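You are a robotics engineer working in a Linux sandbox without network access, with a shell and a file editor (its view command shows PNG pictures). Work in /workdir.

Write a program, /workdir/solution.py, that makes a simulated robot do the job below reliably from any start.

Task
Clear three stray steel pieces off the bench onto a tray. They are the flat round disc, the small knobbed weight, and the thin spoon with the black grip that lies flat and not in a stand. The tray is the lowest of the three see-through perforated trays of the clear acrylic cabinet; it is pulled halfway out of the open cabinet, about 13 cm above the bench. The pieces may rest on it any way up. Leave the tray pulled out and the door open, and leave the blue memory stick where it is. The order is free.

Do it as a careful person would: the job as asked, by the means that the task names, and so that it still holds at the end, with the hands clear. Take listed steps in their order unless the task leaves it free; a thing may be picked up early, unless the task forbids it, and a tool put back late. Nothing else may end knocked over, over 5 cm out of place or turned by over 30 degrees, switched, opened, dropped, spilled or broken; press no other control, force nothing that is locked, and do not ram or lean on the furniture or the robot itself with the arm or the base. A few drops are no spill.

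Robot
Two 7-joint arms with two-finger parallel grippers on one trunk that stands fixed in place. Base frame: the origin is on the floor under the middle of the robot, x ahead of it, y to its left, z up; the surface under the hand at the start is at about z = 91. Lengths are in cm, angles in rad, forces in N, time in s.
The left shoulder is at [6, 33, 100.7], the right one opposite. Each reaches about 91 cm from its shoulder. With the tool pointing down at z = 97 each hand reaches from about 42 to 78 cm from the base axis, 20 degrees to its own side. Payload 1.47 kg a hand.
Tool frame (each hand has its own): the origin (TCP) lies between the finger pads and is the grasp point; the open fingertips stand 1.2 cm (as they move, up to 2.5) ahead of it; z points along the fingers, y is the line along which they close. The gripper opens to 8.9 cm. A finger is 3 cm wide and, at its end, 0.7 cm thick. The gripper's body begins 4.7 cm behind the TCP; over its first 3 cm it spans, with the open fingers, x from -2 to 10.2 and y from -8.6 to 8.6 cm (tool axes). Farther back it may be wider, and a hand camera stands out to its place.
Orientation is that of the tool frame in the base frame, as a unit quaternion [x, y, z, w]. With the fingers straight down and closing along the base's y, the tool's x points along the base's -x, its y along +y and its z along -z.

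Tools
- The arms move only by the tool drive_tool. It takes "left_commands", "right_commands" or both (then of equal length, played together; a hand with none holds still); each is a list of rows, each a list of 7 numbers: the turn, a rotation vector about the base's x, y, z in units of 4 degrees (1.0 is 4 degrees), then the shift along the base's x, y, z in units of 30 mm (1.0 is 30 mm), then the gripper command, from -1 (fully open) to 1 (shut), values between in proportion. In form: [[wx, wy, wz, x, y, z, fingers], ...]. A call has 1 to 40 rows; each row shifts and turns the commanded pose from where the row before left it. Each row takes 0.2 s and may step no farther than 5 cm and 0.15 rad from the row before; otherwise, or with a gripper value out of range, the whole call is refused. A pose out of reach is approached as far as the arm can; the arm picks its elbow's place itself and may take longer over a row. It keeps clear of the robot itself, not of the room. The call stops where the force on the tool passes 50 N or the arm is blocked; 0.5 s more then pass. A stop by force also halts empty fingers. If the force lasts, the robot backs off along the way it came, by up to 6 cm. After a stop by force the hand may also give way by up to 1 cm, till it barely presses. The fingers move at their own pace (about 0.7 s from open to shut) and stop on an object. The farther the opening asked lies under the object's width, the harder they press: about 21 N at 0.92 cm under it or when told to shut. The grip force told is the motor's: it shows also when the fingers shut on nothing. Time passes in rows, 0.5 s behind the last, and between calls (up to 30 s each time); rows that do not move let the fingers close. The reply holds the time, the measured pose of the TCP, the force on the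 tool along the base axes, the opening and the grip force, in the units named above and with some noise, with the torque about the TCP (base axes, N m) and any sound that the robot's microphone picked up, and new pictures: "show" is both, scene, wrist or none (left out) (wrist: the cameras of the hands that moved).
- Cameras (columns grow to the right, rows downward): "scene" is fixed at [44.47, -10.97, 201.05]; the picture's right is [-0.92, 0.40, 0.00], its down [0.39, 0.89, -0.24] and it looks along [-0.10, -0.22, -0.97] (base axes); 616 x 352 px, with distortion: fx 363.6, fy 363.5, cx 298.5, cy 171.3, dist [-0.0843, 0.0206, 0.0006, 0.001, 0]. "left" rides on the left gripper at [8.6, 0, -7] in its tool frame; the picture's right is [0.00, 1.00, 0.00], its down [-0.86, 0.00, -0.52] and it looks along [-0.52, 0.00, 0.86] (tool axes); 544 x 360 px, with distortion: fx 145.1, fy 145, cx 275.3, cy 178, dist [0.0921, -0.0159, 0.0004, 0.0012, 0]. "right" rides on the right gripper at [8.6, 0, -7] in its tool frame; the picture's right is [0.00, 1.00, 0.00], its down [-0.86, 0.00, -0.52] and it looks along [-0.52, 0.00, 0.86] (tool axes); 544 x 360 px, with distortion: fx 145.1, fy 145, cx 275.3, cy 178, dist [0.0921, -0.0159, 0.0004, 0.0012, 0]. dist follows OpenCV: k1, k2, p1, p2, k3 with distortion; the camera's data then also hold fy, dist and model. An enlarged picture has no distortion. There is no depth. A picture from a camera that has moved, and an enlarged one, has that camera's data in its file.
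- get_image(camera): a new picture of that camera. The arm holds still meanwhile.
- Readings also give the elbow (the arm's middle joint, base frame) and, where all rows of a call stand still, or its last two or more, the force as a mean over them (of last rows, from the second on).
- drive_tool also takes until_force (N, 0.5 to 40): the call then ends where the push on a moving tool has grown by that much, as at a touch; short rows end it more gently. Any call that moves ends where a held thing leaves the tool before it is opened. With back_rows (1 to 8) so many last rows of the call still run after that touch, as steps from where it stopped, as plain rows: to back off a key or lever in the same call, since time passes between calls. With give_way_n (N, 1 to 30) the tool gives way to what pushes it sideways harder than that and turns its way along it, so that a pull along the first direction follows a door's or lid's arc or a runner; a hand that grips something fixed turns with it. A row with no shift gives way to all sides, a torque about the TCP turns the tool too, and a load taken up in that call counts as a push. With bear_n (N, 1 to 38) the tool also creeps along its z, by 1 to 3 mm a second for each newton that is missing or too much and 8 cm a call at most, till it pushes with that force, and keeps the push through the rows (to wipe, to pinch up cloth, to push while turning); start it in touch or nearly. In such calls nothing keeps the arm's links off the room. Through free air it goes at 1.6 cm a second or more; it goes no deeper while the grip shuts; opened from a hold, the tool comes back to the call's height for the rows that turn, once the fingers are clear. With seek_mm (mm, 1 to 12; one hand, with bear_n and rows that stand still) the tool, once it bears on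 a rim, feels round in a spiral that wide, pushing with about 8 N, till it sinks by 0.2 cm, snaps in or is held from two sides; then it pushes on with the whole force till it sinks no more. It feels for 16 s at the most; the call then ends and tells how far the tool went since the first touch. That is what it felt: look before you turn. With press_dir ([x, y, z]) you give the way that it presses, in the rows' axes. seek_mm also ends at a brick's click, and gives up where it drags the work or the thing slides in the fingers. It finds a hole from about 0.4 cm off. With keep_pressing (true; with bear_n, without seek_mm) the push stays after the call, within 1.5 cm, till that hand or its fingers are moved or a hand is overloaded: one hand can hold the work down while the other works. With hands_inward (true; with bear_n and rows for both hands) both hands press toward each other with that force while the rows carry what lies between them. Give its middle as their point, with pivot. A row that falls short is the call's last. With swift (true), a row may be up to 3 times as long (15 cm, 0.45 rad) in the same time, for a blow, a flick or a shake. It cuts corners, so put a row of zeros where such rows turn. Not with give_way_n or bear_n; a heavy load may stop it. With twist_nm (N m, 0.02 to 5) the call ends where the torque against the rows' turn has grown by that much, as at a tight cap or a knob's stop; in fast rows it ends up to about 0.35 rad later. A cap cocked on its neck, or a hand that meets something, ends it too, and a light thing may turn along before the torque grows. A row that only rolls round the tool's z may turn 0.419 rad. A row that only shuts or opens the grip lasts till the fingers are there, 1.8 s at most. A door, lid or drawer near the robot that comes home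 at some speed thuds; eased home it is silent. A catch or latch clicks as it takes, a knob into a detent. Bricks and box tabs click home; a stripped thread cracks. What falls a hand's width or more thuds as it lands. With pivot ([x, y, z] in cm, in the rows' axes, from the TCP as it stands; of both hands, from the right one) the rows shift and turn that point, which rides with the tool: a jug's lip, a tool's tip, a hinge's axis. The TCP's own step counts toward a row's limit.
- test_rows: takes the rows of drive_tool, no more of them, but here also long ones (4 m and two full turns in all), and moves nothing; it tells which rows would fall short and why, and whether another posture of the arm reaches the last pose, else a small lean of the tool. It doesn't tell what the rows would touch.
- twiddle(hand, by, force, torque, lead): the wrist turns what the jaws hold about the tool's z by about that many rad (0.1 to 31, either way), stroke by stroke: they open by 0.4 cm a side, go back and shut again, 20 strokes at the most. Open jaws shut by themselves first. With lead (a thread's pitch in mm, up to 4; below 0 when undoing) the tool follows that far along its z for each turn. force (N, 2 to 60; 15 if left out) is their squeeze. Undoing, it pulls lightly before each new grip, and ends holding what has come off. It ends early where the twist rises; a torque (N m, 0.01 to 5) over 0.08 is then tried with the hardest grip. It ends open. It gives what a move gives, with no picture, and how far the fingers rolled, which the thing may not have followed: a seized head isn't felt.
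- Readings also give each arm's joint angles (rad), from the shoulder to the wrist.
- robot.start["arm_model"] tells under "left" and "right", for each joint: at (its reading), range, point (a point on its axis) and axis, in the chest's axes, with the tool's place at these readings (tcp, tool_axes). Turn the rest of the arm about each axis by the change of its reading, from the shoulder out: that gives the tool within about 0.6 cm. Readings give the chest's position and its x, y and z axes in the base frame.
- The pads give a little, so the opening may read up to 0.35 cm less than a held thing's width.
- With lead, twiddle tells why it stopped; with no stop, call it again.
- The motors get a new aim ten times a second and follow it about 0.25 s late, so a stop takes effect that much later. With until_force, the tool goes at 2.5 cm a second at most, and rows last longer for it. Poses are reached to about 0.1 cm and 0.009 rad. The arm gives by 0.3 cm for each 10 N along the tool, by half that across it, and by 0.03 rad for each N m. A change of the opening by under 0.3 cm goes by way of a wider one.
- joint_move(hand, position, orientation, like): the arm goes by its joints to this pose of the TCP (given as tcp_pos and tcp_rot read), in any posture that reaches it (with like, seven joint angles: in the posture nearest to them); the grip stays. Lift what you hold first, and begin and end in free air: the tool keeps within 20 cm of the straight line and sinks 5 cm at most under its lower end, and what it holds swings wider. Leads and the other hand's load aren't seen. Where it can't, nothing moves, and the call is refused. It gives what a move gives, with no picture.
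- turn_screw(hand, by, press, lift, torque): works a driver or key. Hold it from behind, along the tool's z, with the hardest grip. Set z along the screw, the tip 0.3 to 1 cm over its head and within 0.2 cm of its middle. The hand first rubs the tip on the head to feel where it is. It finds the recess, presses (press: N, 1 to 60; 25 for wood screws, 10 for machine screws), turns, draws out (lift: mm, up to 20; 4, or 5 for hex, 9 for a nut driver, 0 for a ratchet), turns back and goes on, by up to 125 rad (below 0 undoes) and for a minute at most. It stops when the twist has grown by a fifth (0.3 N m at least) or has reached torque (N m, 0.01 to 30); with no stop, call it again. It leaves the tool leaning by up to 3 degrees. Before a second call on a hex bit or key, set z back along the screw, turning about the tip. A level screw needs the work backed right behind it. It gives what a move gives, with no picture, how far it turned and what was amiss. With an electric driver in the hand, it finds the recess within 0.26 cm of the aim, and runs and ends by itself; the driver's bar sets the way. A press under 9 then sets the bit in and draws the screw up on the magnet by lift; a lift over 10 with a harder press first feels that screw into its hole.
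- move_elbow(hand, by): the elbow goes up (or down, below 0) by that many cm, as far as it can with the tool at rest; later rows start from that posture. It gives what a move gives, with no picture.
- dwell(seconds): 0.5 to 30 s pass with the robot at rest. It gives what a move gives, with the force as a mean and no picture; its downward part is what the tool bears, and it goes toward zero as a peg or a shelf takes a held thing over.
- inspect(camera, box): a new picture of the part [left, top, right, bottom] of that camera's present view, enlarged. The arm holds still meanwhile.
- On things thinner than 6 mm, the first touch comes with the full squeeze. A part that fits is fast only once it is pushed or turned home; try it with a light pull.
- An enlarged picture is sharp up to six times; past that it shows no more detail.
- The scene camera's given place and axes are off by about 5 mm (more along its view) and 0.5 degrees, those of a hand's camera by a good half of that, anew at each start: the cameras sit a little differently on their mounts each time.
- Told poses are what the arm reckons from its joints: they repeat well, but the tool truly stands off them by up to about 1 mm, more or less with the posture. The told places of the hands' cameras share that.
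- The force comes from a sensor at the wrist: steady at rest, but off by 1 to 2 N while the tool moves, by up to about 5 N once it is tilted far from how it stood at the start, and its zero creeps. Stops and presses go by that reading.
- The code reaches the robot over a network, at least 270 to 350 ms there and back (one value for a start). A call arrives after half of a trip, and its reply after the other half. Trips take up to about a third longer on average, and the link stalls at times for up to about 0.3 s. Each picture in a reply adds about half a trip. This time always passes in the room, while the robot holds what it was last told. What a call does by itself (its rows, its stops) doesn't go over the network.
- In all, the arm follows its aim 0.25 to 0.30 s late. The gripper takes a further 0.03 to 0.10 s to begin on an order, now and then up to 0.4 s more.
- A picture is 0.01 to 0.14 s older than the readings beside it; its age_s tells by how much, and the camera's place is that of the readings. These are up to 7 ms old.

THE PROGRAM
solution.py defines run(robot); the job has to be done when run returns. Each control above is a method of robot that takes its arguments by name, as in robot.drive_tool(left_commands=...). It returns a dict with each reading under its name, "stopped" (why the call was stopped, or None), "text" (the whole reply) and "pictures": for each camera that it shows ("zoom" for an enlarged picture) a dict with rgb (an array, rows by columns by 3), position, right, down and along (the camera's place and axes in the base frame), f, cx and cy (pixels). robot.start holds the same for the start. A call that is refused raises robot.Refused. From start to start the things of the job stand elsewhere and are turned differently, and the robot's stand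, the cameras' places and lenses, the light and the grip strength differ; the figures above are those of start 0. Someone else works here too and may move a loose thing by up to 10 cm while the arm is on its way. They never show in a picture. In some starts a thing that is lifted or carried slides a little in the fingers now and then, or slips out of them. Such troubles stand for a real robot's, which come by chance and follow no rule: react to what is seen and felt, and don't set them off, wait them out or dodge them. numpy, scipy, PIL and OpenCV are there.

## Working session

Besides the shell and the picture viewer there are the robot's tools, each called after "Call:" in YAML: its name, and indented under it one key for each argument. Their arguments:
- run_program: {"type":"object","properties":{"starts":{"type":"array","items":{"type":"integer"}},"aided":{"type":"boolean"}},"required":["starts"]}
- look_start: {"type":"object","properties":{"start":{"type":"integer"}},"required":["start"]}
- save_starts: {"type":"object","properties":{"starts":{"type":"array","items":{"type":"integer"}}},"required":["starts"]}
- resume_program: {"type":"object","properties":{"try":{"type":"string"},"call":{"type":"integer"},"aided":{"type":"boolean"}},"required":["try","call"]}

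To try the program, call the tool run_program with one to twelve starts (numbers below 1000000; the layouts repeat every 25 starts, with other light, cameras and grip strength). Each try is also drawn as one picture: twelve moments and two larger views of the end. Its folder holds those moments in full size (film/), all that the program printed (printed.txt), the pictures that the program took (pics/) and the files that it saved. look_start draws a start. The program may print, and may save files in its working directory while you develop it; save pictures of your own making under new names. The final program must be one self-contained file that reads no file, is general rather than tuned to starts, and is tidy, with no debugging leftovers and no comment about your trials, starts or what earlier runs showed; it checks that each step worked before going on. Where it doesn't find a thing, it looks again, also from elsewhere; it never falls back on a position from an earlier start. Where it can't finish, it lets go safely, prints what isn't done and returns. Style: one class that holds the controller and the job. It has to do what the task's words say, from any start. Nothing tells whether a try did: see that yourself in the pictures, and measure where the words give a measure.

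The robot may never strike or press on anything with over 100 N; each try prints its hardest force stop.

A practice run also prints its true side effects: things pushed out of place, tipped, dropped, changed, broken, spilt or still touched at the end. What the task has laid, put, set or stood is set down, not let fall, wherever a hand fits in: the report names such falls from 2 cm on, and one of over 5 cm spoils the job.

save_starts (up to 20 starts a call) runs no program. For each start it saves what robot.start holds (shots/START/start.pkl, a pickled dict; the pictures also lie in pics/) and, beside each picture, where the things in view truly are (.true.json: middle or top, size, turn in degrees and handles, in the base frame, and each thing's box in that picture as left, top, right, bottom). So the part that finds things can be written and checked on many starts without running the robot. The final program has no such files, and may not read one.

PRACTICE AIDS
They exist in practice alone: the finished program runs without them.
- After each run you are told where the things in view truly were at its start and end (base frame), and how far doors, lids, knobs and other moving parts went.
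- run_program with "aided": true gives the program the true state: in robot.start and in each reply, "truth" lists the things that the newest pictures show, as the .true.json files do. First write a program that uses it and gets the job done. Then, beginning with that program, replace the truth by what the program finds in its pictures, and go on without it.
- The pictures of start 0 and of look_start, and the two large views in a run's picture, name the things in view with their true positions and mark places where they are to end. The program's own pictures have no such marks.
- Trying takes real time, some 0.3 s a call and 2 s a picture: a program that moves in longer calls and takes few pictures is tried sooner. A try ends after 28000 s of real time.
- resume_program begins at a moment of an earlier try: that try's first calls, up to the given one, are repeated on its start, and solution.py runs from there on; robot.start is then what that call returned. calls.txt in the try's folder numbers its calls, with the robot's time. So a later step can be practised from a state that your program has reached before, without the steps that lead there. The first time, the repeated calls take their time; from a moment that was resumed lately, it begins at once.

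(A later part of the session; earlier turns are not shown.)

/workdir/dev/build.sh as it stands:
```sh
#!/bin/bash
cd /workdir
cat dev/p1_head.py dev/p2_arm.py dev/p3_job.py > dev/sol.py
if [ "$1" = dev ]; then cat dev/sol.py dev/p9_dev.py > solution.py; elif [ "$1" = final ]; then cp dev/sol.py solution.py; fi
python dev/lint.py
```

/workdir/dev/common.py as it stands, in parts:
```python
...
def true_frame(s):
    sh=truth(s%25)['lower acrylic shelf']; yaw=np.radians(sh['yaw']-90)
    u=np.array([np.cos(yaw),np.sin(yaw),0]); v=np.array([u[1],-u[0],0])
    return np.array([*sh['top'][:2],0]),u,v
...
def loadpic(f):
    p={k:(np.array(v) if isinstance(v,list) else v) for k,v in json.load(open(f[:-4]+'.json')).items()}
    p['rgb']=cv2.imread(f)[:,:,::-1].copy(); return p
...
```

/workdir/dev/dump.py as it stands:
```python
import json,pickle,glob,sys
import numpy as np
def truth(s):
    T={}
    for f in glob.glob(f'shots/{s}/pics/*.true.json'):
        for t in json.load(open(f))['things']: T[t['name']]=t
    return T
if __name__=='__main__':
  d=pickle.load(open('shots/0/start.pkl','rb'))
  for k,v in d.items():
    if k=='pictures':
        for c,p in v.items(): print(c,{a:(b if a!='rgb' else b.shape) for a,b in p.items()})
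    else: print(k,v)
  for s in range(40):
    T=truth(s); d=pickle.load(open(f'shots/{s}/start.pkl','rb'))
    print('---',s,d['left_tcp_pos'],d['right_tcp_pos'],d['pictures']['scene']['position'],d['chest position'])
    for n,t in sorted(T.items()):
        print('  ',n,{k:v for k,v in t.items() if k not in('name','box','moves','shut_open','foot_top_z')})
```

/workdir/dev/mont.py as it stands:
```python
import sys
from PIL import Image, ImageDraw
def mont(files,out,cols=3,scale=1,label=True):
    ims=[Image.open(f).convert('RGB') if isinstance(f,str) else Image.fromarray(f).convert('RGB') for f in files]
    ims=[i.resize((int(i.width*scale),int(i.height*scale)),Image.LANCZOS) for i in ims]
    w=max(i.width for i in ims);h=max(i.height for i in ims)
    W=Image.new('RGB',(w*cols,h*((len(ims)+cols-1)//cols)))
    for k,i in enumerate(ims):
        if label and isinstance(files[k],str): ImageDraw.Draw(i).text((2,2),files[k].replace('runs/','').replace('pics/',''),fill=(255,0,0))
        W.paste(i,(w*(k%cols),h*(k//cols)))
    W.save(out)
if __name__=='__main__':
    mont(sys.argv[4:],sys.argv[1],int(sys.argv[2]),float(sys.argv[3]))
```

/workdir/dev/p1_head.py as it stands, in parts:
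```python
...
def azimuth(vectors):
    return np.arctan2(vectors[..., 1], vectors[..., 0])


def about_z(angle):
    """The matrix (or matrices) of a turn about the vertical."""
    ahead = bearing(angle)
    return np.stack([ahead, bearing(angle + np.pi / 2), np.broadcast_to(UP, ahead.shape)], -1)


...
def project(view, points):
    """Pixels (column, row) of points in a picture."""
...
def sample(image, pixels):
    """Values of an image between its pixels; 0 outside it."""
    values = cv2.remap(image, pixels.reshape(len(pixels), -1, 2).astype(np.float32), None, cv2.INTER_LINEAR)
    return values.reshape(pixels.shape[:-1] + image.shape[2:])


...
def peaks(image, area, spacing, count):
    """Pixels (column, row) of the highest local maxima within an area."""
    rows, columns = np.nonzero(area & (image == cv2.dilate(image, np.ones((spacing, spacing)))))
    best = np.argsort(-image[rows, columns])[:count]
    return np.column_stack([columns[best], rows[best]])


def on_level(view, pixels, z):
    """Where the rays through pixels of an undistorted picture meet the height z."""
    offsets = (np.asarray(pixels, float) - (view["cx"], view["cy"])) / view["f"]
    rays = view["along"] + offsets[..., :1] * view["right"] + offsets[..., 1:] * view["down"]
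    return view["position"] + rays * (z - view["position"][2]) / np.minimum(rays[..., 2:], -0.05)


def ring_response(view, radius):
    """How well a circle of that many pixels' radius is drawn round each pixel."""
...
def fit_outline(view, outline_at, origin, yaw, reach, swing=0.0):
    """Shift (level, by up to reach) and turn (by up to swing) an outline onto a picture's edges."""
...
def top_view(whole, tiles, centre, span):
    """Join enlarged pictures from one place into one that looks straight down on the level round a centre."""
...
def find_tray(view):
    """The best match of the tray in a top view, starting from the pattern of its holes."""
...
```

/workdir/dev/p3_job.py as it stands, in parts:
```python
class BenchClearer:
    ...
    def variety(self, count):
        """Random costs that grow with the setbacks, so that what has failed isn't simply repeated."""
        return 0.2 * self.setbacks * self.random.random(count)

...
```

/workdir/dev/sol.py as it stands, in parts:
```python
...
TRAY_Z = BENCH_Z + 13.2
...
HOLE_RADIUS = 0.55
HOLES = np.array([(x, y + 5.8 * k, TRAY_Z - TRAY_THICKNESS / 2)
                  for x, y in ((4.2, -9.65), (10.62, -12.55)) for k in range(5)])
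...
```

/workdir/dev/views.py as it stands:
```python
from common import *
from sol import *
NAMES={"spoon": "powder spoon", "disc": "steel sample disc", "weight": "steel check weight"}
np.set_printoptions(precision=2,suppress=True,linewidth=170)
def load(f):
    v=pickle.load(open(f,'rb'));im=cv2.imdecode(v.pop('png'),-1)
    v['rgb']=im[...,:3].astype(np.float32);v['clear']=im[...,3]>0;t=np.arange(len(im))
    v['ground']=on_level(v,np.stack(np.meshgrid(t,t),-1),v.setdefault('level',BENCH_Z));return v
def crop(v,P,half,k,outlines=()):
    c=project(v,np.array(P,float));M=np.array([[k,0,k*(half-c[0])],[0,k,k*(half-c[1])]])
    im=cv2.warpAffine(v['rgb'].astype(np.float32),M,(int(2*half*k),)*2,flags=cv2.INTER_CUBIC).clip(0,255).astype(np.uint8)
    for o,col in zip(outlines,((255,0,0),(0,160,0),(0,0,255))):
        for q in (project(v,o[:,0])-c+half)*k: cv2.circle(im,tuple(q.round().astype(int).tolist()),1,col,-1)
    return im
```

```bash
cd /workdir
cp solution.py dev/solution_023.py
for s in 125 175 181 156; do echo "== $s"; grep -B9 -m1 "TROUBLE" runs/023_start$s/log.txt | sed 's/  */ /g' | cut -c1-170; done; echo; grep -B8 "TROUBLE the hand's" runs/023_start181/log.txt | sed 's/  */ /g' | cut -c1-170
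```

```text
== 125
 view 4 right 1
close disc flat [-20.4 34. 91. ] y48 s0.43 err[-0.2 0. 0. ]
pick disc right w5.0/7.8 cost 1.7 h64>15 t30 [ 53.06 -13.15 93.7 ] [ 48.07 -54.51 106.9 ]
 #38 t73.5 drive r 20 5 [ 53.13 -13.17 94.48 0.26 0.53] F [0.1, -0.4, -0.7] w 7.8 
 ~ steel sample disc [53.2, -13.2, 91.4] -> [61.6, -10.8, 91.4] 0 145.0
 #39 t75.3 drive r 5 5 [ 52.94 -13.25 93.74 0.27 0.52] F [-0.2, -0.3, -0.6] w 7.8 
 #40 t77.6 drive r 3 [ 52.98 -13.25 93.83 0.27 0.52] F [-0.8, -0.5, 2.2] w 0.0 
 #41 t79.2 drive r 1 [ 52.99 -13.25 93.71 0.27 0.52] F [-0.2, -0.4, -0.3] w 7.84 
 #42 t84.5 drive r 22 8 [ 48.69 -14.4 102.22 0.27 0.52] F [-0.3, -0.7, -0.5] w 7.84 
TROUBLE the fingers missed the disc
== 175
 view 4 right 1
close disc flat [-20.6 34.2 91. ] y48 s0.50 err[-0. 0.1 0. ]
pick disc right w5.0/7.8 cost 1.7 h64>15 t30 [ 53.2 -13.1 93.7] [ 48.1 -54.69 106.9 ]
 #37 t73.6 drive r 20 5 [ 53.16 -13.19 94.48 0.26 0.53] F [0.2, -0.3, 0.2] w 7.8 
 ~ steel sample disc [53.2, -13.2, 91.4] -> [47.3, -14.6, 91.4] 0 148.0
 #38 t75.4 drive r 5 5 [ 53.19 -13.08 93.74 0.26 0.53] F [-0.3, 0.1, -0.1] w 7.8 
 #39 t78.1 drive r 3 [ 53.25 -13.09 93.89 0.26 0.52] F [-0.5, 0.6, 3.2] w 0.0 
 #40 t79.7 drive r 1 [ 53.22 -13.08 93.75 0.26 0.52] F [0.2, 0.2, -0.2] w 7.8 
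 #41 t84.8 drive r 21 8 [ 48.9 -14.25 102.16 0.26 0.52] F [0.1, 0.1, 0.1] w 7.8 
TROUBLE the fingers missed the disc
== 181
 view 5 left 1
close disc flat [-2.2 22. 91. ] y4 s0.42 err[ 0.3 -0.1 0. ]
pick disc left w5.0/7.8 cost 0.9 h19>-15 t45 [69.31 14.83 93.65] [ 77.52 -4.49 106.85]
 #46 t77.9 drive l 20 5 [69.32 14.8 94.49 0.26 0.78] F [0.2, 0.2, 0.2] w 7.8 
 ~ steel sample disc [69.6, 15.1, 91.4] -> [78.2, 11.4, 91.4] 0 -15.0
 #47 t80.2 drive l 6 5 [69.29 14.8 93.59 0.26 0.78] F [-0.4, -0.2, 0.5] w 7.8 
 #48 t82.7 drive l 3 [69.28 14.85 93.78 0.26 0.79] F [-0.8, 0.9, 4.9] w 0.0 
 #49 t84.9 drive l 1 [69.33 14.83 93.74 0.26 0.79] F [-0.2, 0.0, 0.2] w 7.76 
 #50 t90.1 drive l 21 8 [ 63.19 13.23 100.58 0.26 0.79] F [-0.5, -0.1, 0.0] w 7.76 
TROUBLE the fingers missed the disc
== 156
 #49 t85.9 drive l 1 [ 53.89 -1.87 104.82 -0.07 1. ] F [0.2, 0.2, 0.0] w 7.8 
 #50 t87.7 joint l 0 [ 63.28 13.29 100.76 0.26 0.78] F [0.5, -0.2, -0.2] w 7.8 dq0.05 
 view 6 left 1
close disc flat [-2. 22. 91.] y4 s0.53 err[ 0.3 -0.1 0. ]
pick disc left w5.0/7.8 cost 0.9 h19>-15 t45 [69.4 14.89 93.65] [ 77.46 -4.4 106.85]
 #53 t94.2 drive l 20 5 [69.4 14.78 94.34 0.27 0.79] F [0.3, 0.0, 0.0] w 7.8 
 ~ steel sample disc [69.6, 15.1, 91.4] -> [67.8, 19.9, 91.4] 0 -20.0
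 #54 t96.2 drive l 5 5 [69.42 14.94 94.09 0.26 0.79] F [0.0, 0.1, 0.7] w 7.8 stopped in row 5 (left hand): the force on the tool changed by as much as was asked; the comm
 #55 t101.5 drive l 22 8 [ 63.42 13.18 100.98 0.26 0.79] F [0.2, 0.0, -0.1] w 7.8 
TROUBLE stopped in row 5 (left hand): the force on the tool changed by as much as was asked; the commanded pose now lies on the row's line, as far along as the tool got

 #119 t255.2 drive l 3 [ 73.04 16.64 100.85 2.36 -0.78] F [-0.1, 0.6, -1.0] w 4.88 
 #120 t259.6 drive l 16 [ 75.28 -6.94 109.77 2.29 -0.79] F [-0.2, 0.5, -0.8] w 4.88 
 ~ steel sample disc [73.7, 15.9, 98.5] -> [75.9, -7.7, 107.5] 0 -19.0
 #121 t264.2 drive l 21 2.5 [ 75.33 -6.95 106.95 2.28 -0.78] F [-0.8, 0.8, 1.1] w 4.88 stopped in row 18 (left hand): the force on the tool changed by as much as was aske
 ~ steel sample disc [75.9, -7.7, 107.5] -> [76.0, -7.7, 104.6] 0 -19.0
 #122 t265.9 drive l 2 [ 75.34 -6.94 106.87 2.28 -0.78] F [-0.3, 0.4, 0.1] w 7.8 
 #123 t271.3 drive l 22 8 [ 71.16 -2.23 114.11 2.28 -0.78] F [-0.3, 0.0, 0.1] w 7.8 
 view 13 left 1
TROUBLE the hand's camera doesn't make out the disc on the tray
```

```bash
cd /workdir; dev/build.sh final; cp solution.py dev/solution_final_b.py; grep -c "" solution.py; grep -n "open(\|pickle\|truth\|print(" solution.py
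```

```text
long lines 0
1307
1301:                print(f"Looking again: {trouble}")
1303:        print(f"Not done: not seen on the tray: {', '.join(left)}." if left else "All three pieces are on the tray.")
```

Call:
run_program:
  starts: [200,201,202,203,204,205,206,207,208,209,210,211]
  aided: false

```text
start 200: the program ran to its end; ended at 285 s after 131 calls; force stops 0; side effects: none; picture: runs/024_start200/film.png
truly, at the start (base frame, cm): powder spoon middle [35.4, -39.6, 92.4], turned 46.0 degrees; lower acrylic shelf top [52.2, -64.1, 104.2], turned -139.0 degrees; steel sample disc middle [53.2, -13.2, 91.4], turned 144.0 degrees; steel check weight middle [47.3, -45.9, 93.0], turned -137.0 degrees; acrylic cabinet door middle [22.3, -63.2, 116.3], turned to 100.0 degrees (shut 0.0, open 100.0); lower acrylic tray middle [51.7, -63.5, 103.9], slid to 17.0 (shut 0.0, open 17.0)
truly, at the end (base frame, cm): powder spoon middle [59.0, -52.1, 105.6], turned -72.0 degrees; lower acrylic shelf top [52.2, -64.1, 104.2], turned -139.0 degrees; steel sample disc middle [48.1, -54.7, 104.6], turned 48.0 degrees; steel check weight middle [44.3, -61.9, 106.2], turned -158.0 degrees; acrylic cabinet door middle [22.3, -63.2, 116.3], turned to 100.0 degrees (shut 0.0, open 100.0); lower acrylic tray middle [51.7, -63.5, 103.9], slid to 17.0 (shut 0.0, open 17.0)
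truly, parts that move: acrylic cabinet door turns from 0 (shut) to 100 (open) degrees: 100 at the start, 100 to 100 on the way, 100 at the end; lower acrylic tray slides from 0 (shut) to 170 (open) mm: 170 at the start, 170 to 170 on the way, 170 at the end; top acrylic tray slides from 0 (shut) to 170 (open) mm: 0 at the start, 0 to 0 on the way, 0 at the end; middle acrylic tray slides from 0 (shut) to 170 (open) mm: 0 at the start, 0 to 0 on the way, 0 at the end; balance power key slides from 0 (shut) to 2 (open) mm: -0 at the start, -0 to -0 on the way, -0 at the end; green water tap turns from 0 (shut) to 180 (open) degrees: 0 at the start, 0 to 0 on the way, 0 at the end
Looking again: the fingers missed the disc
All three pieces are on the tray.

start 201: the program ran to its end; ended at 285 s after 140 calls; force stops 0; side effects: none; picture: runs/024_start201/film.png
truly, at the start (base frame, cm): powder spoon middle [58.0, 2.0, 92.4], turned 91.0 degrees; lower acrylic shelf top [87.2, -3.4, 104.2], turned -94.0 degrees; steel sample disc middle [49.9, 16.6, 91.4], turned 96.0 degrees; steel check weight middle [68.4, 0.9, 93.0], turned -132.0 degrees; acrylic cabinet door middle [65.5, -23.9, 116.3], turned to 100.0 degrees (shut 0.0, open 100.0)
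truly, at the end (base frame, cm): powder spoon middle [79.8, 7.4, 105.6], turned -173.0 degrees; lower acrylic shelf top [87.2, -3.4, 104.2], turned -94.0 degrees; steel sample disc middle [75.4, -1.9, 104.6], turned 72.0 degrees; steel check weight middle [77.1, -7.2, 106.2], turned -124.0 degrees; acrylic cabinet door middle [65.5, -23.9, 116.3], turned to 100.0 degrees (shut 0.0, open 100.0)
truly, parts that move: acrylic cabinet door turns from 0 (shut) to 100 (open) degrees: 100 at the start, 100 to 100 on the way, 100 at the end; lower acrylic tray slides from 0 (shut) to 170 (open) mm: 170 at the start, 169.9 to 170 on the way, 169.9 at the end; middle acrylic tray slides from 0 (shut) to 170 (open) mm: 0 at the start, 0 to 0 on the way, 0 at the end; top acrylic tray slides from 0 (shut) to 170 (open) mm: 0 at the start, 0 to 0 on the way, 0 at the end; balance power key slides from 0 (shut) to 2 (open) mm: -0 at the start, -0 to -0 on the way, -0 at the end
Looking again: stopped in row 11 (left hand): the held thing left the tool; the commanded pose is now the measured one
All three pieces are on the tray.

start 202: the program ran to its end; ended at 254 s after 127 calls; force stops 0; side effects: none; picture: runs/024_start202/film.png
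truly, at the start (base frame, cm): powder spoon middle [53.0, -3.0, 92.4], turned 91.0 degrees; lower acrylic shelf top [82.2, -8.4, 104.2], turned -94.0 degrees; steel sample disc middle [50.7, 10.0, 91.4], turned 53.0 degrees; steel check weight middle [66.4, 2.9, 93.0], turned 102.0 degrees; acrylic cabinet door middle [60.5, -28.9, 116.3], turned to 100.0 degrees (shut 0.0, open 100.0)
truly, at the end (base frame, cm): powder spoon middle [74.8, 2.9, 105.6], turned -173.0 degrees; lower acrylic shelf top [82.2, -8.4, 104.2], turned -94.0 degrees; steel sample disc middle [72.6, -4.5, 104.6], turned 49.0 degrees; steel check weight middle [70.1, -11.8, 106.2], turned 100.0 degrees
truly, parts that move: acrylic cabinet door turns from 0 (shut) to 100 (open) degrees: 100 at the start, 100 to 100 on the way, 100 at the end; lower acrylic tray slides from 0 (shut) to 170 (open) mm: 170 at the start, 170 to 170 on the way, 170 at the end; top acrylic tray slides from 0 (shut) to 170 (open) mm: 0 at the start, 0 to 0 on the way, 0 at the end; middle acrylic tray slides from 0 (shut) to 170 (open) mm: 0 at the start, 0 to 0 on the way, 0 at the end; balance power key slides from 0 (shut) to 2 (open) mm: -0 at the start, -0 to -0 on the way, -0 at the end; green water tap turns from 0 (shut) to 180 (open) degrees: 0 at the start, 0 to 0 on the way, 0 at the end
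All three pieces are on the tray.

start 203: the program ran to its end; ended at 227 s after 180 calls; force stops 0; side effects: none; picture: runs/024_start203/film.png
truly, at the start (base frame, cm): powder spoon middle [35.3, -46.7, 92.4], turned 46.0 degrees; lower acrylic shelf top [52.2, -71.2, 104.2], turned -139.0 degrees; steel sample disc middle [73.3, -23.9, 91.4], turned -179.0 degrees; steel check weight middle [62.2, -47.1, 93.0], turned 1.0 degrees; acrylic cabinet door middle [22.3, -70.3, 116.3], turned to 100.0 degrees (shut 0.0, open 100.0); lower acrylic tray middle [51.7, -70.6, 103.9], slid to 17.0 (shut 0.0, open 17.0)
truly, at the end (base frame, cm): powder spoon middle [35.3, -46.7, 92.4], turned 46.0 degrees; lower acrylic shelf top [52.2, -71.2, 104.2], turned -139.0 degrees; steel sample disc middle [73.3, -23.9, 91.4], turned -179.0 degrees; steel check weight middle [62.2, -47.1, 93.0], turned 1.0 degrees; acrylic cabinet door middle [22.3, -70.3, 116.3], turned to 100.0 degrees (shut 0.0, open 100.0); lower acrylic tray middle [51.7, -70.6, 103.9], slid to 17.0 (shut 0.0, open 17.0)
truly, parts that move: acrylic cabinet door turns from 0 (shut) to 100 (open) degrees: 100 at the start, 100 to 100 on the way, 100 at the end; lower acrylic tray slides from 0 (shut) to 170 (open) mm: 170 at the start, 170 to 170 on the way, 170 at the end
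Looking again: the tray isn't in sight
Looking again: the tray isn't in sight
Looking again: the tray isn't in sight
Looking again: the tray isn't in sight
Looking again: the tray isn't in sight
Looking again: the tray isn't in sight
Looking again: the tray isn't in sight
Looking again: the tray isn't in sight
Looking again: the tray isn't in sight
Looking again: the tray isn't in sight
Looking again: the tray isn't in sight
Looking again: the tray isn't in sight
Looking again: the tray isn't in sight
Looking again: the tray isn't in sight
Looking again: the tray isn't in sight
Not done: not seen on the tray: spoon, disc, weight.

start 204: the program ran to its end; ended at 275 s after 137 calls; force stops 0; side effects: none; picture: runs/024_start204/film.png
truly, at the start (base frame, cm): powder spoon middle [58.0, 2.0, 92.4], turned 91.0 degrees; lower acrylic shelf top [87.2, -3.4, 104.2], turned -94.0 degrees; steel sample disc middle [58.0, 26.6, 91.4], turned -139.0 degrees; steel check weight middle [68.8, 4.8, 93.0], turned -73.0 degrees; acrylic cabinet door middle [65.5, -23.9, 116.3], turned to 100.0 degrees (shut 0.0, open 100.0)
truly, at the end (base frame, cm): powder spoon middle [79.8, 7.6, 105.6], turned -173.0 degrees; lower acrylic shelf top [87.2, -3.4, 104.2], turned -94.0 degrees; steel sample disc middle [75.5, -2.0, 104.6], turned -147.0 degrees; steel check weight middle [77.2, -7.4, 106.2], turned -77.0 degrees; acrylic cabinet door middle [65.5, -23.9, 116.3], turned to 100.0 degrees (shut 0.0, open 100.0)
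truly, parts that move: acrylic cabinet door turns from 0 (shut) to 100 (open) degrees: 100 at the start, 100 to 100 on the way, 100 at the end; lower acrylic tray slides from 0 (shut) to 170 (open) mm: 170 at the start, 170 to 170 on the way, 170 at the end; middle acrylic tray slides from 0 (shut) to 170 (open) mm: 0 at the start, 0 to 0 on the way, 0 at the end; top acrylic tray slides from 0 (shut) to 170 (open) mm: 0 at the start, 0 to 0 on the way, 0 at the end; green water tap turns from 0 (shut) to 180 (open) degrees: 0 at the start, 0 to 0 on the way, 0 at the end; balance power key slides from 0 (shut) to 2 (open) mm: -0 at the start, -0 to -0 on the way, -0 at the end
Looking again: the fingers missed the disc
All three pieces are on the tray.

start 205: the program ran to its end; ended at 270 s after 135 calls; force stops 0; side effects: none; picture: runs/024_start205/film.png
truly, at the start (base frame, cm): powder spoon middle [58.0, 2.0, 92.4], turned 91.0 degrees; lower acrylic shelf top [87.2, -3.4, 104.2], turned -94.0 degrees; steel sample disc middle [64.7, 36.1, 91.4], turned -148.0 degrees; steel check weight middle [53.2, 25.8, 93.0], turned 111.0 degrees; acrylic cabinet door middle [65.5, -23.9, 116.3], turned to 100.0 degrees (shut 0.0, open 100.0)
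truly, at the end (base frame, cm): powder spoon middle [79.9, 7.5, 105.6], turned -174.0 degrees; lower acrylic shelf top [87.2, -3.4, 104.2], turned -94.0 degrees; steel sample disc middle [79.8, 0.0, 104.6], turned -153.0 degrees; steel check weight middle [75.1, -7.1, 106.2], turned 95.0 degrees; acrylic cabinet door middle [65.5, -23.9, 116.3], turned to 100.0 degrees (shut 0.0, open 100.0)
truly, parts that move: acrylic cabinet door turns from 0 (shut) to 100 (open) degrees: 100 at the start, 100 to 100 on the way, 100 at the end; lower acrylic tray slides from 0 (shut) to 170 (open) mm: 170 at the start, 170 to 170 on the way, 170 at the end; middle acrylic tray slides from 0 (shut) to 170 (open) mm: 0 at the start, 0 to 0 on the way, 0 at the end; top acrylic tray slides from 0 (shut) to 170 (open) mm: 0 at the start, 0 to 0 on the way, 0 at the end; balance power key slides from 0 (shut) to 2 (open) mm: -0 at the start, -0 to -0 on the way, -0 at the end; balance tare key slides from 0 (shut) to 2 (open) mm: -0 at the start, -0 to -0 on the way, -0 at the end; balance calibrate key slides from 0 (shut) to 2 (open) mm: -0 at the start, -0 to -0 on the way, -0 at the end; balance print key slides from 0 (shut) to 2 (open) mm: -0 at the start, -0 to -0 on the way, -0 at the end
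Looking again: the fingers missed the weight
All three pieces are on the tray.

start 206: the program ran to its end; ended at 369 s after 177 calls; force stops 0; side effects: none; picture: runs/024_start206/film.png
truly, at the start (base frame, cm): powder spoon middle [58.0, -3.0, 92.4], turned 91.0 degrees; lower acrylic shelf top [87.2, -8.4, 104.2], turned -94.0 degrees; steel sample disc middle [69.6, 15.1, 91.4], turned -20.0 degrees; steel check weight middle [73.4, -2.3, 93.0], turned 173.0 degrees; acrylic cabinet door middle [65.5, -28.9, 116.3], turned to 100.0 degrees (shut 0.0, open 100.0)
truly, at the end (base frame, cm): powder spoon middle [80.3, 2.8, 105.6], turned -173.0 degrees; lower acrylic shelf top [87.3, -8.4, 104.2], turned -94.0 degrees; steel sample disc middle [75.8, -6.8, 104.6], turned -40.0 degrees; steel check weight middle [77.7, -11.9, 106.2], turned 169.0 degrees; acrylic cabinet door middle [65.5, -28.9, 116.3], turned to 100.0 degrees (shut 0.0, open 100.0)
truly, parts that move: acrylic cabinet door turns from 0 (shut) to 100 (open) degrees: 100 at the start, 100 to 100 on the way, 100 at the end; lower acrylic tray slides from 0 (shut) to 170 (open) mm: 170 at the start, 169.9 to 170 on the way, 169.9 at the end; top acrylic tray slides from 0 (shut) to 170 (open) mm: 0 at the start, 0 to 0 on the way, 0 at the end; middle acrylic tray slides from 0 (shut) to 170 (open) mm: 0 at the start, 0 to 0 on the way, 0 at the end; balance power key slides from 0 (shut) to 2 (open) mm: -0 at the start, -0 to -0 on the way, -0 at the end; balance tare key slides from 0 (shut) to 2 (open) mm: -0 at the start, -0 to -0 on the way, -0 at the end; balance front door slides from 0 (shut) to 160 (open) mm: 0 at the start, 0 to 0 on the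 way, 0 at the end; balance calibrate key slides from 0 (shut) to 2 (open) mm: -0 at the start, -0 to -0 on the way, -0 at the end
Looking again: the fingers missed the disc
All three pieces are on the tray.

start 207: the program ran to its end; ended at 203 s after 105 calls; force stops 0; side effects: none; picture: runs/024_start207/film.png
truly, at the start (base frame, cm): powder spoon middle [58.0, 2.0, 92.4], turned 91.0 degrees; lower acrylic shelf top [87.2, -3.4, 104.2], turned -94.0 degrees; steel sample disc middle [65.6, 32.1, 91.4], turned 156.0 degrees; steel check weight middle [49.6, 31.7, 93.0], turned 13.0 degrees; acrylic cabinet door middle [65.5, -23.9, 116.3], turned to 100.0 degrees (shut 0.0, open 100.0)
truly, at the end (base frame, cm): powder spoon middle [79.7, 7.4, 105.6], turned -174.0 degrees; lower acrylic shelf top [87.2, -3.4, 104.2], turned -94.0 degrees; steel sample disc middle [77.8, -0.1, 104.6], turned 107.0 degrees; steel check weight middle [77.1, -7.4, 106.2], turned 25.0 degrees; acrylic cabinet door middle [65.5, -23.9, 116.3], turned to 100.0 degrees (shut 0.0, open 100.0)
truly, parts that move: acrylic cabinet door turns from 0 (shut) to 100 (open) degrees: 100 at the start, 100 to 100 on the way, 100 at the end; lower acrylic tray slides from 0 (shut) to 170 (open) mm: 170 at the start, 170 to 170 on the way, 170 at the end; middle acrylic tray slides from 0 (shut) to 170 (open) mm: 0 at the start, 0 to 0 on the way, 0 at the end; top acrylic tray slides from 0 (shut) to 170 (open) mm: 0 at the start, 0 to 0 on the way, 0 at the end; balance power key slides from 0 (shut) to 2 (open) mm: -0 at the start, -0 to -0 on the way, -0 at the end; green water tap turns from 0 (shut) to 180 (open) degrees: 0 at the start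, 0 to 0 on the way, 0 at the end; balance tare key slides from 0 (shut) to 2 (open) mm: -0 at the start, -0 to -0 on the way, -0 at the end; balance calibrate key slides from 0 (shut) to 2 (open) mm: -0 at the start, -0 to -0 on the way, -0 at the end
All three pieces are on the tray.

start 208: the program ran to its end; ended at 297 s after 137 calls; force stops 0; side effects: none; picture: runs/024_start208/film.png
truly, at the start (base frame, cm): powder spoon middle [53.0, -3.0, 92.4], turned 91.0 degrees; lower acrylic shelf top [82.2, -8.4, 104.2], turned -94.0 degrees; steel sample disc middle [61.2, 13.4, 91.4], turned 106.0 degrees; steel check weight middle [44.3, 23.0, 93.0], turned -4.0 degrees; acrylic cabinet door middle [60.5, -28.9, 116.3], turned to 100.0 degrees (shut 0.0, open 100.0)
truly, at the end (base frame, cm): powder spoon middle [74.7, 2.7, 105.6], turned -173.0 degrees; lower acrylic shelf top [82.2, -8.4, 104.2], turned -94.0 degrees; steel sample disc middle [72.9, -4.8, 104.6], turned 60.0 degrees; steel check weight middle [74.3, -12.1, 106.2], turned 19.0 degrees; acrylic cabinet door middle [60.5, -28.9, 116.3], turned to 100.0 degrees (shut 0.0, open 100.0)
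truly, parts that move: acrylic cabinet door turns from 0 (shut) to 100 (open) degrees: 100 at the start, 100 to 100 on the way, 100 at the end; lower acrylic tray slides from 0 (shut) to 170 (open) mm: 170 at the start, 170 to 170 on the way, 170 at the end; middle acrylic tray slides from 0 (shut) to 170 (open) mm: 0 at the start, 0 to 0 on the way, 0 at the end; top acrylic tray slides from 0 (shut) to 170 (open) mm: 0 at the start, 0 to 0 on the way, 0 at the end; balance power key slides from 0 (shut) to 2 (open) mm: -0 at the start, -0 to -0 on the way, -0 at the end; balance tare key slides from 0 (shut) to 2 (open) mm: -0 at the start, -0 to -0 on the way, -0 at the end; balance calibrate key slides from 0 (shut) to 2 (open) mm: -0 at the start, -0 to -0 on the way, -0 at the end; balance front door slides from 0 (shut) to 160 (open) mm: 0 at the start, 0 to 0 on the way, 0 at the end
Looking again: stopped in row 13 (left hand): the held thing left the tool; the commanded pose is now the measured one
All three pieces are on the tray.

start 209: the program ran to its end; ended at 405 s after 190 calls; force stops 0; side effects: none; picture: runs/024_start209/film.png
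truly, at the start (base frame, cm): powder spoon middle [38.0, -13.0, 92.4], turned 91.0 degrees; lower acrylic shelf top [67.2, -18.4, 104.2], turned -94.0 degrees; steel sample disc middle [53.0, 3.9, 91.4], turned 106.0 degrees; steel check weight middle [36.7, 14.1, 93.0], turned -149.0 degrees; acrylic cabinet door middle [45.5, -38.9, 116.3], turned to 100.0 degrees (shut 0.0, open 100.0); lower acrylic tray middle [66.4, -18.4, 103.9], slid to 17.0 (shut 0.0, open 17.0); blue memory stick middle [53.0, 12.8, 91.5], turned -90.0 degrees
truly, at the end (base frame, cm): powder spoon middle [60.2, -6.2, 105.6], turned 176.0 degrees; lower acrylic shelf top [67.2, -18.4, 104.2], turned -94.0 degrees; steel sample disc middle [55.7, -15.0, 104.6], turned 101.0 degrees; steel check weight middle [57.2, -22.4, 106.2], turned 163.0 degrees
truly, parts that move: acrylic cabinet door turns from 0 (shut) to 100 (open) degrees: 100 at the start, 100 to 100 on the way, 100 at the end; lower acrylic tray slides from 0 (shut) to 170 (open) mm: 170 at the start, 170 to 170 on the way, 170 at the end; top acrylic tray slides from 0 (shut) to 170 (open) mm: 0 at the start, 0 to 0 on the way, 0 at the end; middle acrylic tray slides from 0 (shut) to 170 (open) mm: 0 at the start, 0 to 0 on the way, 0 at the end; balance power key slides from 0 (shut) to 2 (open) mm: -0 at the start, -0 to -0 on the way, -0 at the end; balance tare key slides from 0 (shut) to 2 (open) mm: -0 at the start, -0 to -0 on the way, -0 at the end; balance calibrate key slides from 0 (shut) to 2 (open) mm: -0 at the start, -0 to -0 on the way, -0 at the end; balance front door slides from 0 (shut) to 160 (open) mm: 0 at the start, 0 to 0 on the way, 0 at the end
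Looking again: the fingers missed the weight
Looking again: stopped in row 16 (left hand): the held thing left the tool; the commanded pose is now the measured one
All three pieces are on the tray.

start 210: the program ran to its end; ended at 274 s after 136 calls; force stops 0; side effects: none; picture: runs/024_start210/film.png
truly, at the start (base frame, cm): powder spoon middle [33.0, -18.0, 92.4], turned 91.0 degrees; lower acrylic shelf top [62.2, -23.4, 104.2], turned -94.0 degrees; steel sample disc middle [51.5, 0.0, 91.4], turned 112.0 degrees; steel check weight middle [22.8, 16.5, 93.0], turned -128.0 degrees; blue memory stick middle [48.0, 7.8, 91.5], turned -90.0 degrees; acrylic cabinet door middle [40.5, -43.9, 116.3], turned to 100.0 degrees (shut 0.0, open 100.0); lower acrylic tray middle [61.4, -23.4, 103.9], slid to 17.0 (shut 0.0, open 17.0); balance power key middle [57.7, 39.5, 95.9], slid to -0.0 (shut 0.0, open 0.2); balance tare key middle [61.7, 39.5, 95.9], slid to -0.0 (shut 0.0, open 0.2); middle acrylic tray middle [78.4, -24.6, 116.1], slid to 0.0 (shut 0.0, open 17.0)
truly, at the end (base frame, cm): powder spoon middle [54.9, -11.1, 105.6], turned 177.0 degrees; lower acrylic shelf top [62.2, -23.4, 104.2], turned -94.0 degrees; steel sample disc middle [52.5, -19.5, 104.6], turned 109.0 degrees; steel check weight middle [50.0, -26.8, 106.2], turned 139.0 degrees; balance front door middle [54.2, 57.0, 109.9], slid to 0.0 (shut 0.0, open 16.0); glass funnel middle [63.7, 57.8, 118.2], turned -90.0 degrees; black funnel holder middle [63.7, 57.8, 122.7], turned -90.0 degrees; balance power key middle [57.7, 39.5, 95.9], slid to -0.0 (shut 0.0, open 0.2); acrylic cabinet door middle [40.5, -43.9, 116.3], turned to 100.0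 degrees (shut 0.0, open 100.0)
truly, parts that move: acrylic cabinet door turns from 0 (shut) to 100 (open) degrees: 100 at the start, 100 to 100 on the way, 100 at the end; lower acrylic tray slides from 0 (shut) to 170 (open) mm: 170 at the start, 170 to 170 on the way, 170 at the end; balance power key slides from 0 (shut) to 2 (open) mm: -0 at the start, -0 to -0 on the way, -0 at the end; balance tare key slides from 0 (shut) to 2 (open) mm: -0 at the start, -0 to -0 on the way, -0 at the end; middle acrylic tray slides from 0 (shut) to 170 (open) mm: 0 at the start, 0 to 0 on the way, 0 at the end; balance front door slides from 0 (shut) to 160 (open) mm: 0 at the start, 0 to 0 on the way, 0 at the end; balance calibrate key slides from 0 (shut) to 2 (open) mm: -0 at the start, -0 to -0 on the way, -0 at the end; balance print key slides from 0 (shut) to 2 (open) mm: -0 at the start, -0 to -0 on the way, -0 at the end
Looking again: the fingers missed the weight
All three pieces are on the tray.

start 211: the program ran to its end; ended at 266 s after 135 calls; force stops 0; side effects: none; picture: runs/024_start211/film.png
truly, at the start (base frame, cm): powder spoon middle [43.0, -18.0, 92.4], turned 91.0 degrees; lower acrylic shelf top [72.2, -23.4, 104.2], turned -94.0 degrees; steel sample disc middle [60.0, -2.8, 91.4], turned -168.0 degrees; steel check weight middle [49.6, -2.2, 93.0], turned 41.0 degrees; blue memory stick middle [58.0, 7.8, 91.5], turned -90.0 degrees; acrylic cabinet door middle [50.5, -43.9, 116.3], turned to 100.0 degrees (shut 0.0, open 100.0)
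truly, at the end (base frame, cm): powder spoon middle [64.7, -12.5, 105.6], turned -174.0 degrees; lower acrylic shelf top [72.2, -23.4, 104.2], turned -94.0 degrees; steel sample disc middle [62.7, -19.7, 104.6], turned -126.0 degrees; steel check weight middle [60.0, -26.8, 106.2], turned -20.0 degrees; acrylic cabinet door middle [50.5, -43.9, 116.3], turned to 100.0 degrees (shut 0.0, open 100.0); balance front door middle [64.2, 57.0, 109.9], slid to 0.0 (shut 0.0, open 16.0)
truly, parts that move: acrylic cabinet door turns from 0 (shut) to 100 (open) degrees: 100 at the start, 100 to 100 on the way, 100 at the end; balance front door slides from 0 (shut) to 160 (open) mm: 0 at the start, 0 to 0 on the way, 0 at the end; lower acrylic tray slides from 0 (shut) to 170 (open) mm: 170 at the start, 170 to 170 on the way, 170 at the end; top acrylic tray slides from 0 (shut) to 170 (open) mm: 0 at the start, 0 to 0 on the way, 0 at the end; middle acrylic tray slides from 0 (shut) to 170 (open) mm: 0 at the start, 0 to 0 on the way, 0 at the end; balance power key slides from 0 (shut) to 2 (open) mm: -0 at the start, -0 to -0 on the way, -0 at the end; balance tare key slides from 0 (shut) to 2 (open) mm: -0 at the start, -0 to -0 on the way, -0 at the end; weighing pan slides from 0 (shut) to 3 (open) mm: 0 at the start, 0 to 0 on the way, 0 at the end
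Looking again: the fingers missed the weight
All three pieces are on the tray.
```

View /workdir/runs/024_start203/film.png

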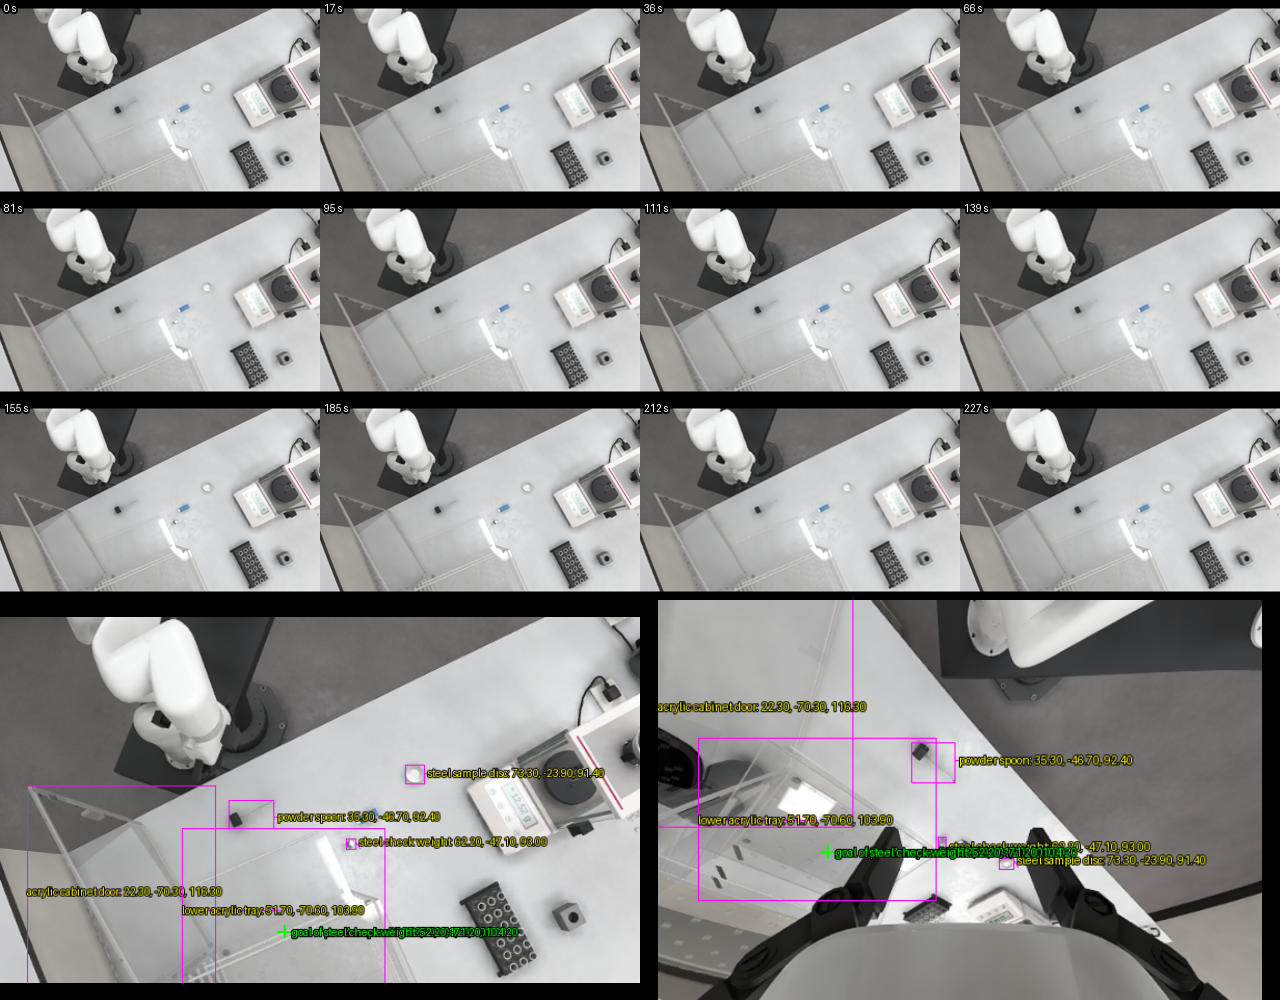

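```bash
cd /workdir; ls runs/024_start203/pics | head -30; cat runs/024_start203/pics/$(ls runs/024_start203/pics | grep json | sed -n 5p); cat dev/common.py; grep -h "^tray" runs/0{13,18,19,22,23}*/log.txt | sed 's/.*score=\([0-9.]\{4\}\).*/\1/' | sort -n | tr '\n' ' '; echo;  grep -h "^refined" runs/0{13,18,19,22,23}*/log.txt | cut -d' ' -f2 | sort -n | head -20 | tr '\n' ' '
```

```text
000_left.json
000_left.png
000_right.json
000_right.png
000_scene.json
000_scene.png
001_scene.json
001_scene.png
002_zoom.json
002_zoom.png
003_zoom.json
003_zoom.png
004_zoom.json
004_zoom.png
005_zoom.json
005_zoom.png
006_zoom.json
006_zoom.png
007_zoom.json
007_zoom.png
008_zoom.json
008_zoom.png
009_zoom.json
009_zoom.png
010_zoom.json
010_zoom.png
015_scene.json
015_scene.png
016_zoom.json
016_zoom.png
{"position": [54.37, -58.69, 208.62], "right": [0.9509, 0.3095, 0.0], "down": [0.304, -0.934, -0.1879], "along": [-0.0582, 0.1786, -0.9822], "f": 1132.9, "cx": 834.9, "cy": 475.2, "age_s": 0.05}import sys,pickle,glob,json,os
import numpy as np, cv2
sys.path.insert(0,'/workdir/dev'); os.chdir('/workdir')
from dump import truth
from mont import mont
def true_frame(s):
    sh=truth(s%25)['lower acrylic shelf']; yaw=np.radians(sh['yaw']-90)
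    u=np.array([np.cos(yaw),np.sin(yaw),0]); v=np.array([u[1],-u[0],0])
    return np.array([*sh['top'][:2],0]),u,v
def proj(p,P):
    d=np.asarray(P,float)-p['position']; z=d@np.array(p['along']); x=d@np.array(p['right'])/z; y=d@np.array(p['down'])/z
    if 'dist' in p:
        k1,k2,p1,p2,k3=p['dist']; r=x*x+y*y; g=1+r*(k1+r*(k2+r*k3))
        x,y=x*g+2*p1*x*y+p2*(r+2*x*x),y*g+p1*(r+2*y*y)+2*p2*x*y
    return np.stack([p['cx']+p['f']*x,p['cy']+p.get('fy',p['f'])*y],-1)
def loadpic(f):
    p={k:(np.array(v) if isinstance(v,list) else v) for k,v in json.load(open(f[:-4]+'.json')).items()}
    p['rgb']=cv2.imread(f)[:,:,::-1].copy(); return p
def tilesets():
    for f in sorted(glob.glob('runs/00[45]_start*/tiles.pkl'),key=lambda f:int(f.split('start')[1].split('/')[0])):
        yield int(f.split('start')[1].split('/')[0]),pickle.load(open(f,'rb'))
def ortho(tiles,P):
    out=np.zeros(P.shape,np.uint8)
    for t in tiles:
        q=proj(t,P).astype(np.float32); h,w=t['rgb'].shape[:2]
        m=(q[...,0]>0)&(q[...,0]<w-1)&(q[...,1]>0)&(q[...,1]<h-1)
        out[m]=cv2.remap(t['rgb'],q,None,cv2.INTER_LINEAR)[m]
    return out
0.44 0.52 0.54 0.54 0.55 0.55 0.56 0.56 0.57 0.57 0.58 0.59 0.60 0.60 0.61 0.61 0.62 0.62 0.62 0.63 0.63 0.63 0.64 0.64 0.64 0.65 0.65 0.65 0.66 0.66 0.66 0.67 0.67 0.68 0.68 0.69 0.69 0.70 0.70 0.71 0.71 0.71 0.75 0.75 0.78 0.79 
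0.49 0.52 0.52 0.52 0.53 0.53 0.53 0.53 0.54 0.54 0.55 0.55 0.55 0.56 0.56 0.56 0.56 0.56 0.57 0.57 
```

```bash
cd /workdir; export OMP_NUM_THREADS=1 OPENBLAS_NUM_THREADS=1; cat > dev/t1.py <<'EOF'
from views import *
def first_view(d):
    whole=loadpic(d+'/pics/001_scene.png');tiles=[loadpic(d+'/pics/%03d_zoom.png'%i) for i in range(2,11)]
    return top_view(whole,tiles,on_level(whole,(whole['cx'],whole['cy']),TRAY_Z),80)
def true_tray(d):
    o,u,v=true_frame(int(d.split('start')[1]));return o+17.2*u,azimuth(-u)
if __name__=='__main__':
    d=sys.argv[1];v=first_view(d);o,yaw=true_tray(d)
    t=find_tray(v);print(t,o,yaw);g=fit_outline(v,tray_outline,o,yaw,2.5,0.02);print(g)
    resp=ring_response(v,HOLE_RADIUS*10);P=peaks(resp,v['clear'],15,400);val=resp[P[:,1],P[:,0]]
    H=project(v,HOLES@about_z(g.yaw).T+g.origin);print('holes',sample(cv2.dilate(resp,np.ones((5,5))),H[None])[0],'rank',[int(np.linalg.norm(P-h,axis=1).argmin()) if np.linalg.norm(P-h,axis=1).min()<5 else -1 for h in H],val[[0,20,59,100,200,399]])
    im=v['rgb'].clip(0,255).astype(np.uint8)
    for p in P[:60]: cv2.circle(im,tuple(p.tolist()),12,(255,0,0),2)
    b=crop(v,g.origin+about_z(yaw)@(6,0,TRAY_Z),250,1.4);b=np.clip((b-np.median(b))*3.+150,0,255).astype(np.uint8)
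    mont([cv2.resize(im[100:1500,100:1500],(700,700),interpolation=cv2.INTER_AREA),b],'/tmp/t.png',2)
EOF
python dev/t1.py runs/024_start203
```

```text
namespace(score=0.14023207328041842, origin=array([ 98.09, -68.11,   0.  ]), yaw=np.float64(0.7748807449036452)) [ 40.92 -58.22   0.  ] -0.8552113334772216
namespace(score=0.43718963626848967, origin=array([ 40.24, -57.96,   0.  ]), yaw=np.float64(-0.8520420377245432))
holes [0.34 0.25 0.13 0.04 0.07 0.32 0.25 0.13 0.07 0.02] rank [99, 281, -1, -1, -1, 123, 289, -1, -1, -1] [0.89 0.73 0.4  0.34 0.28 0.23]
```

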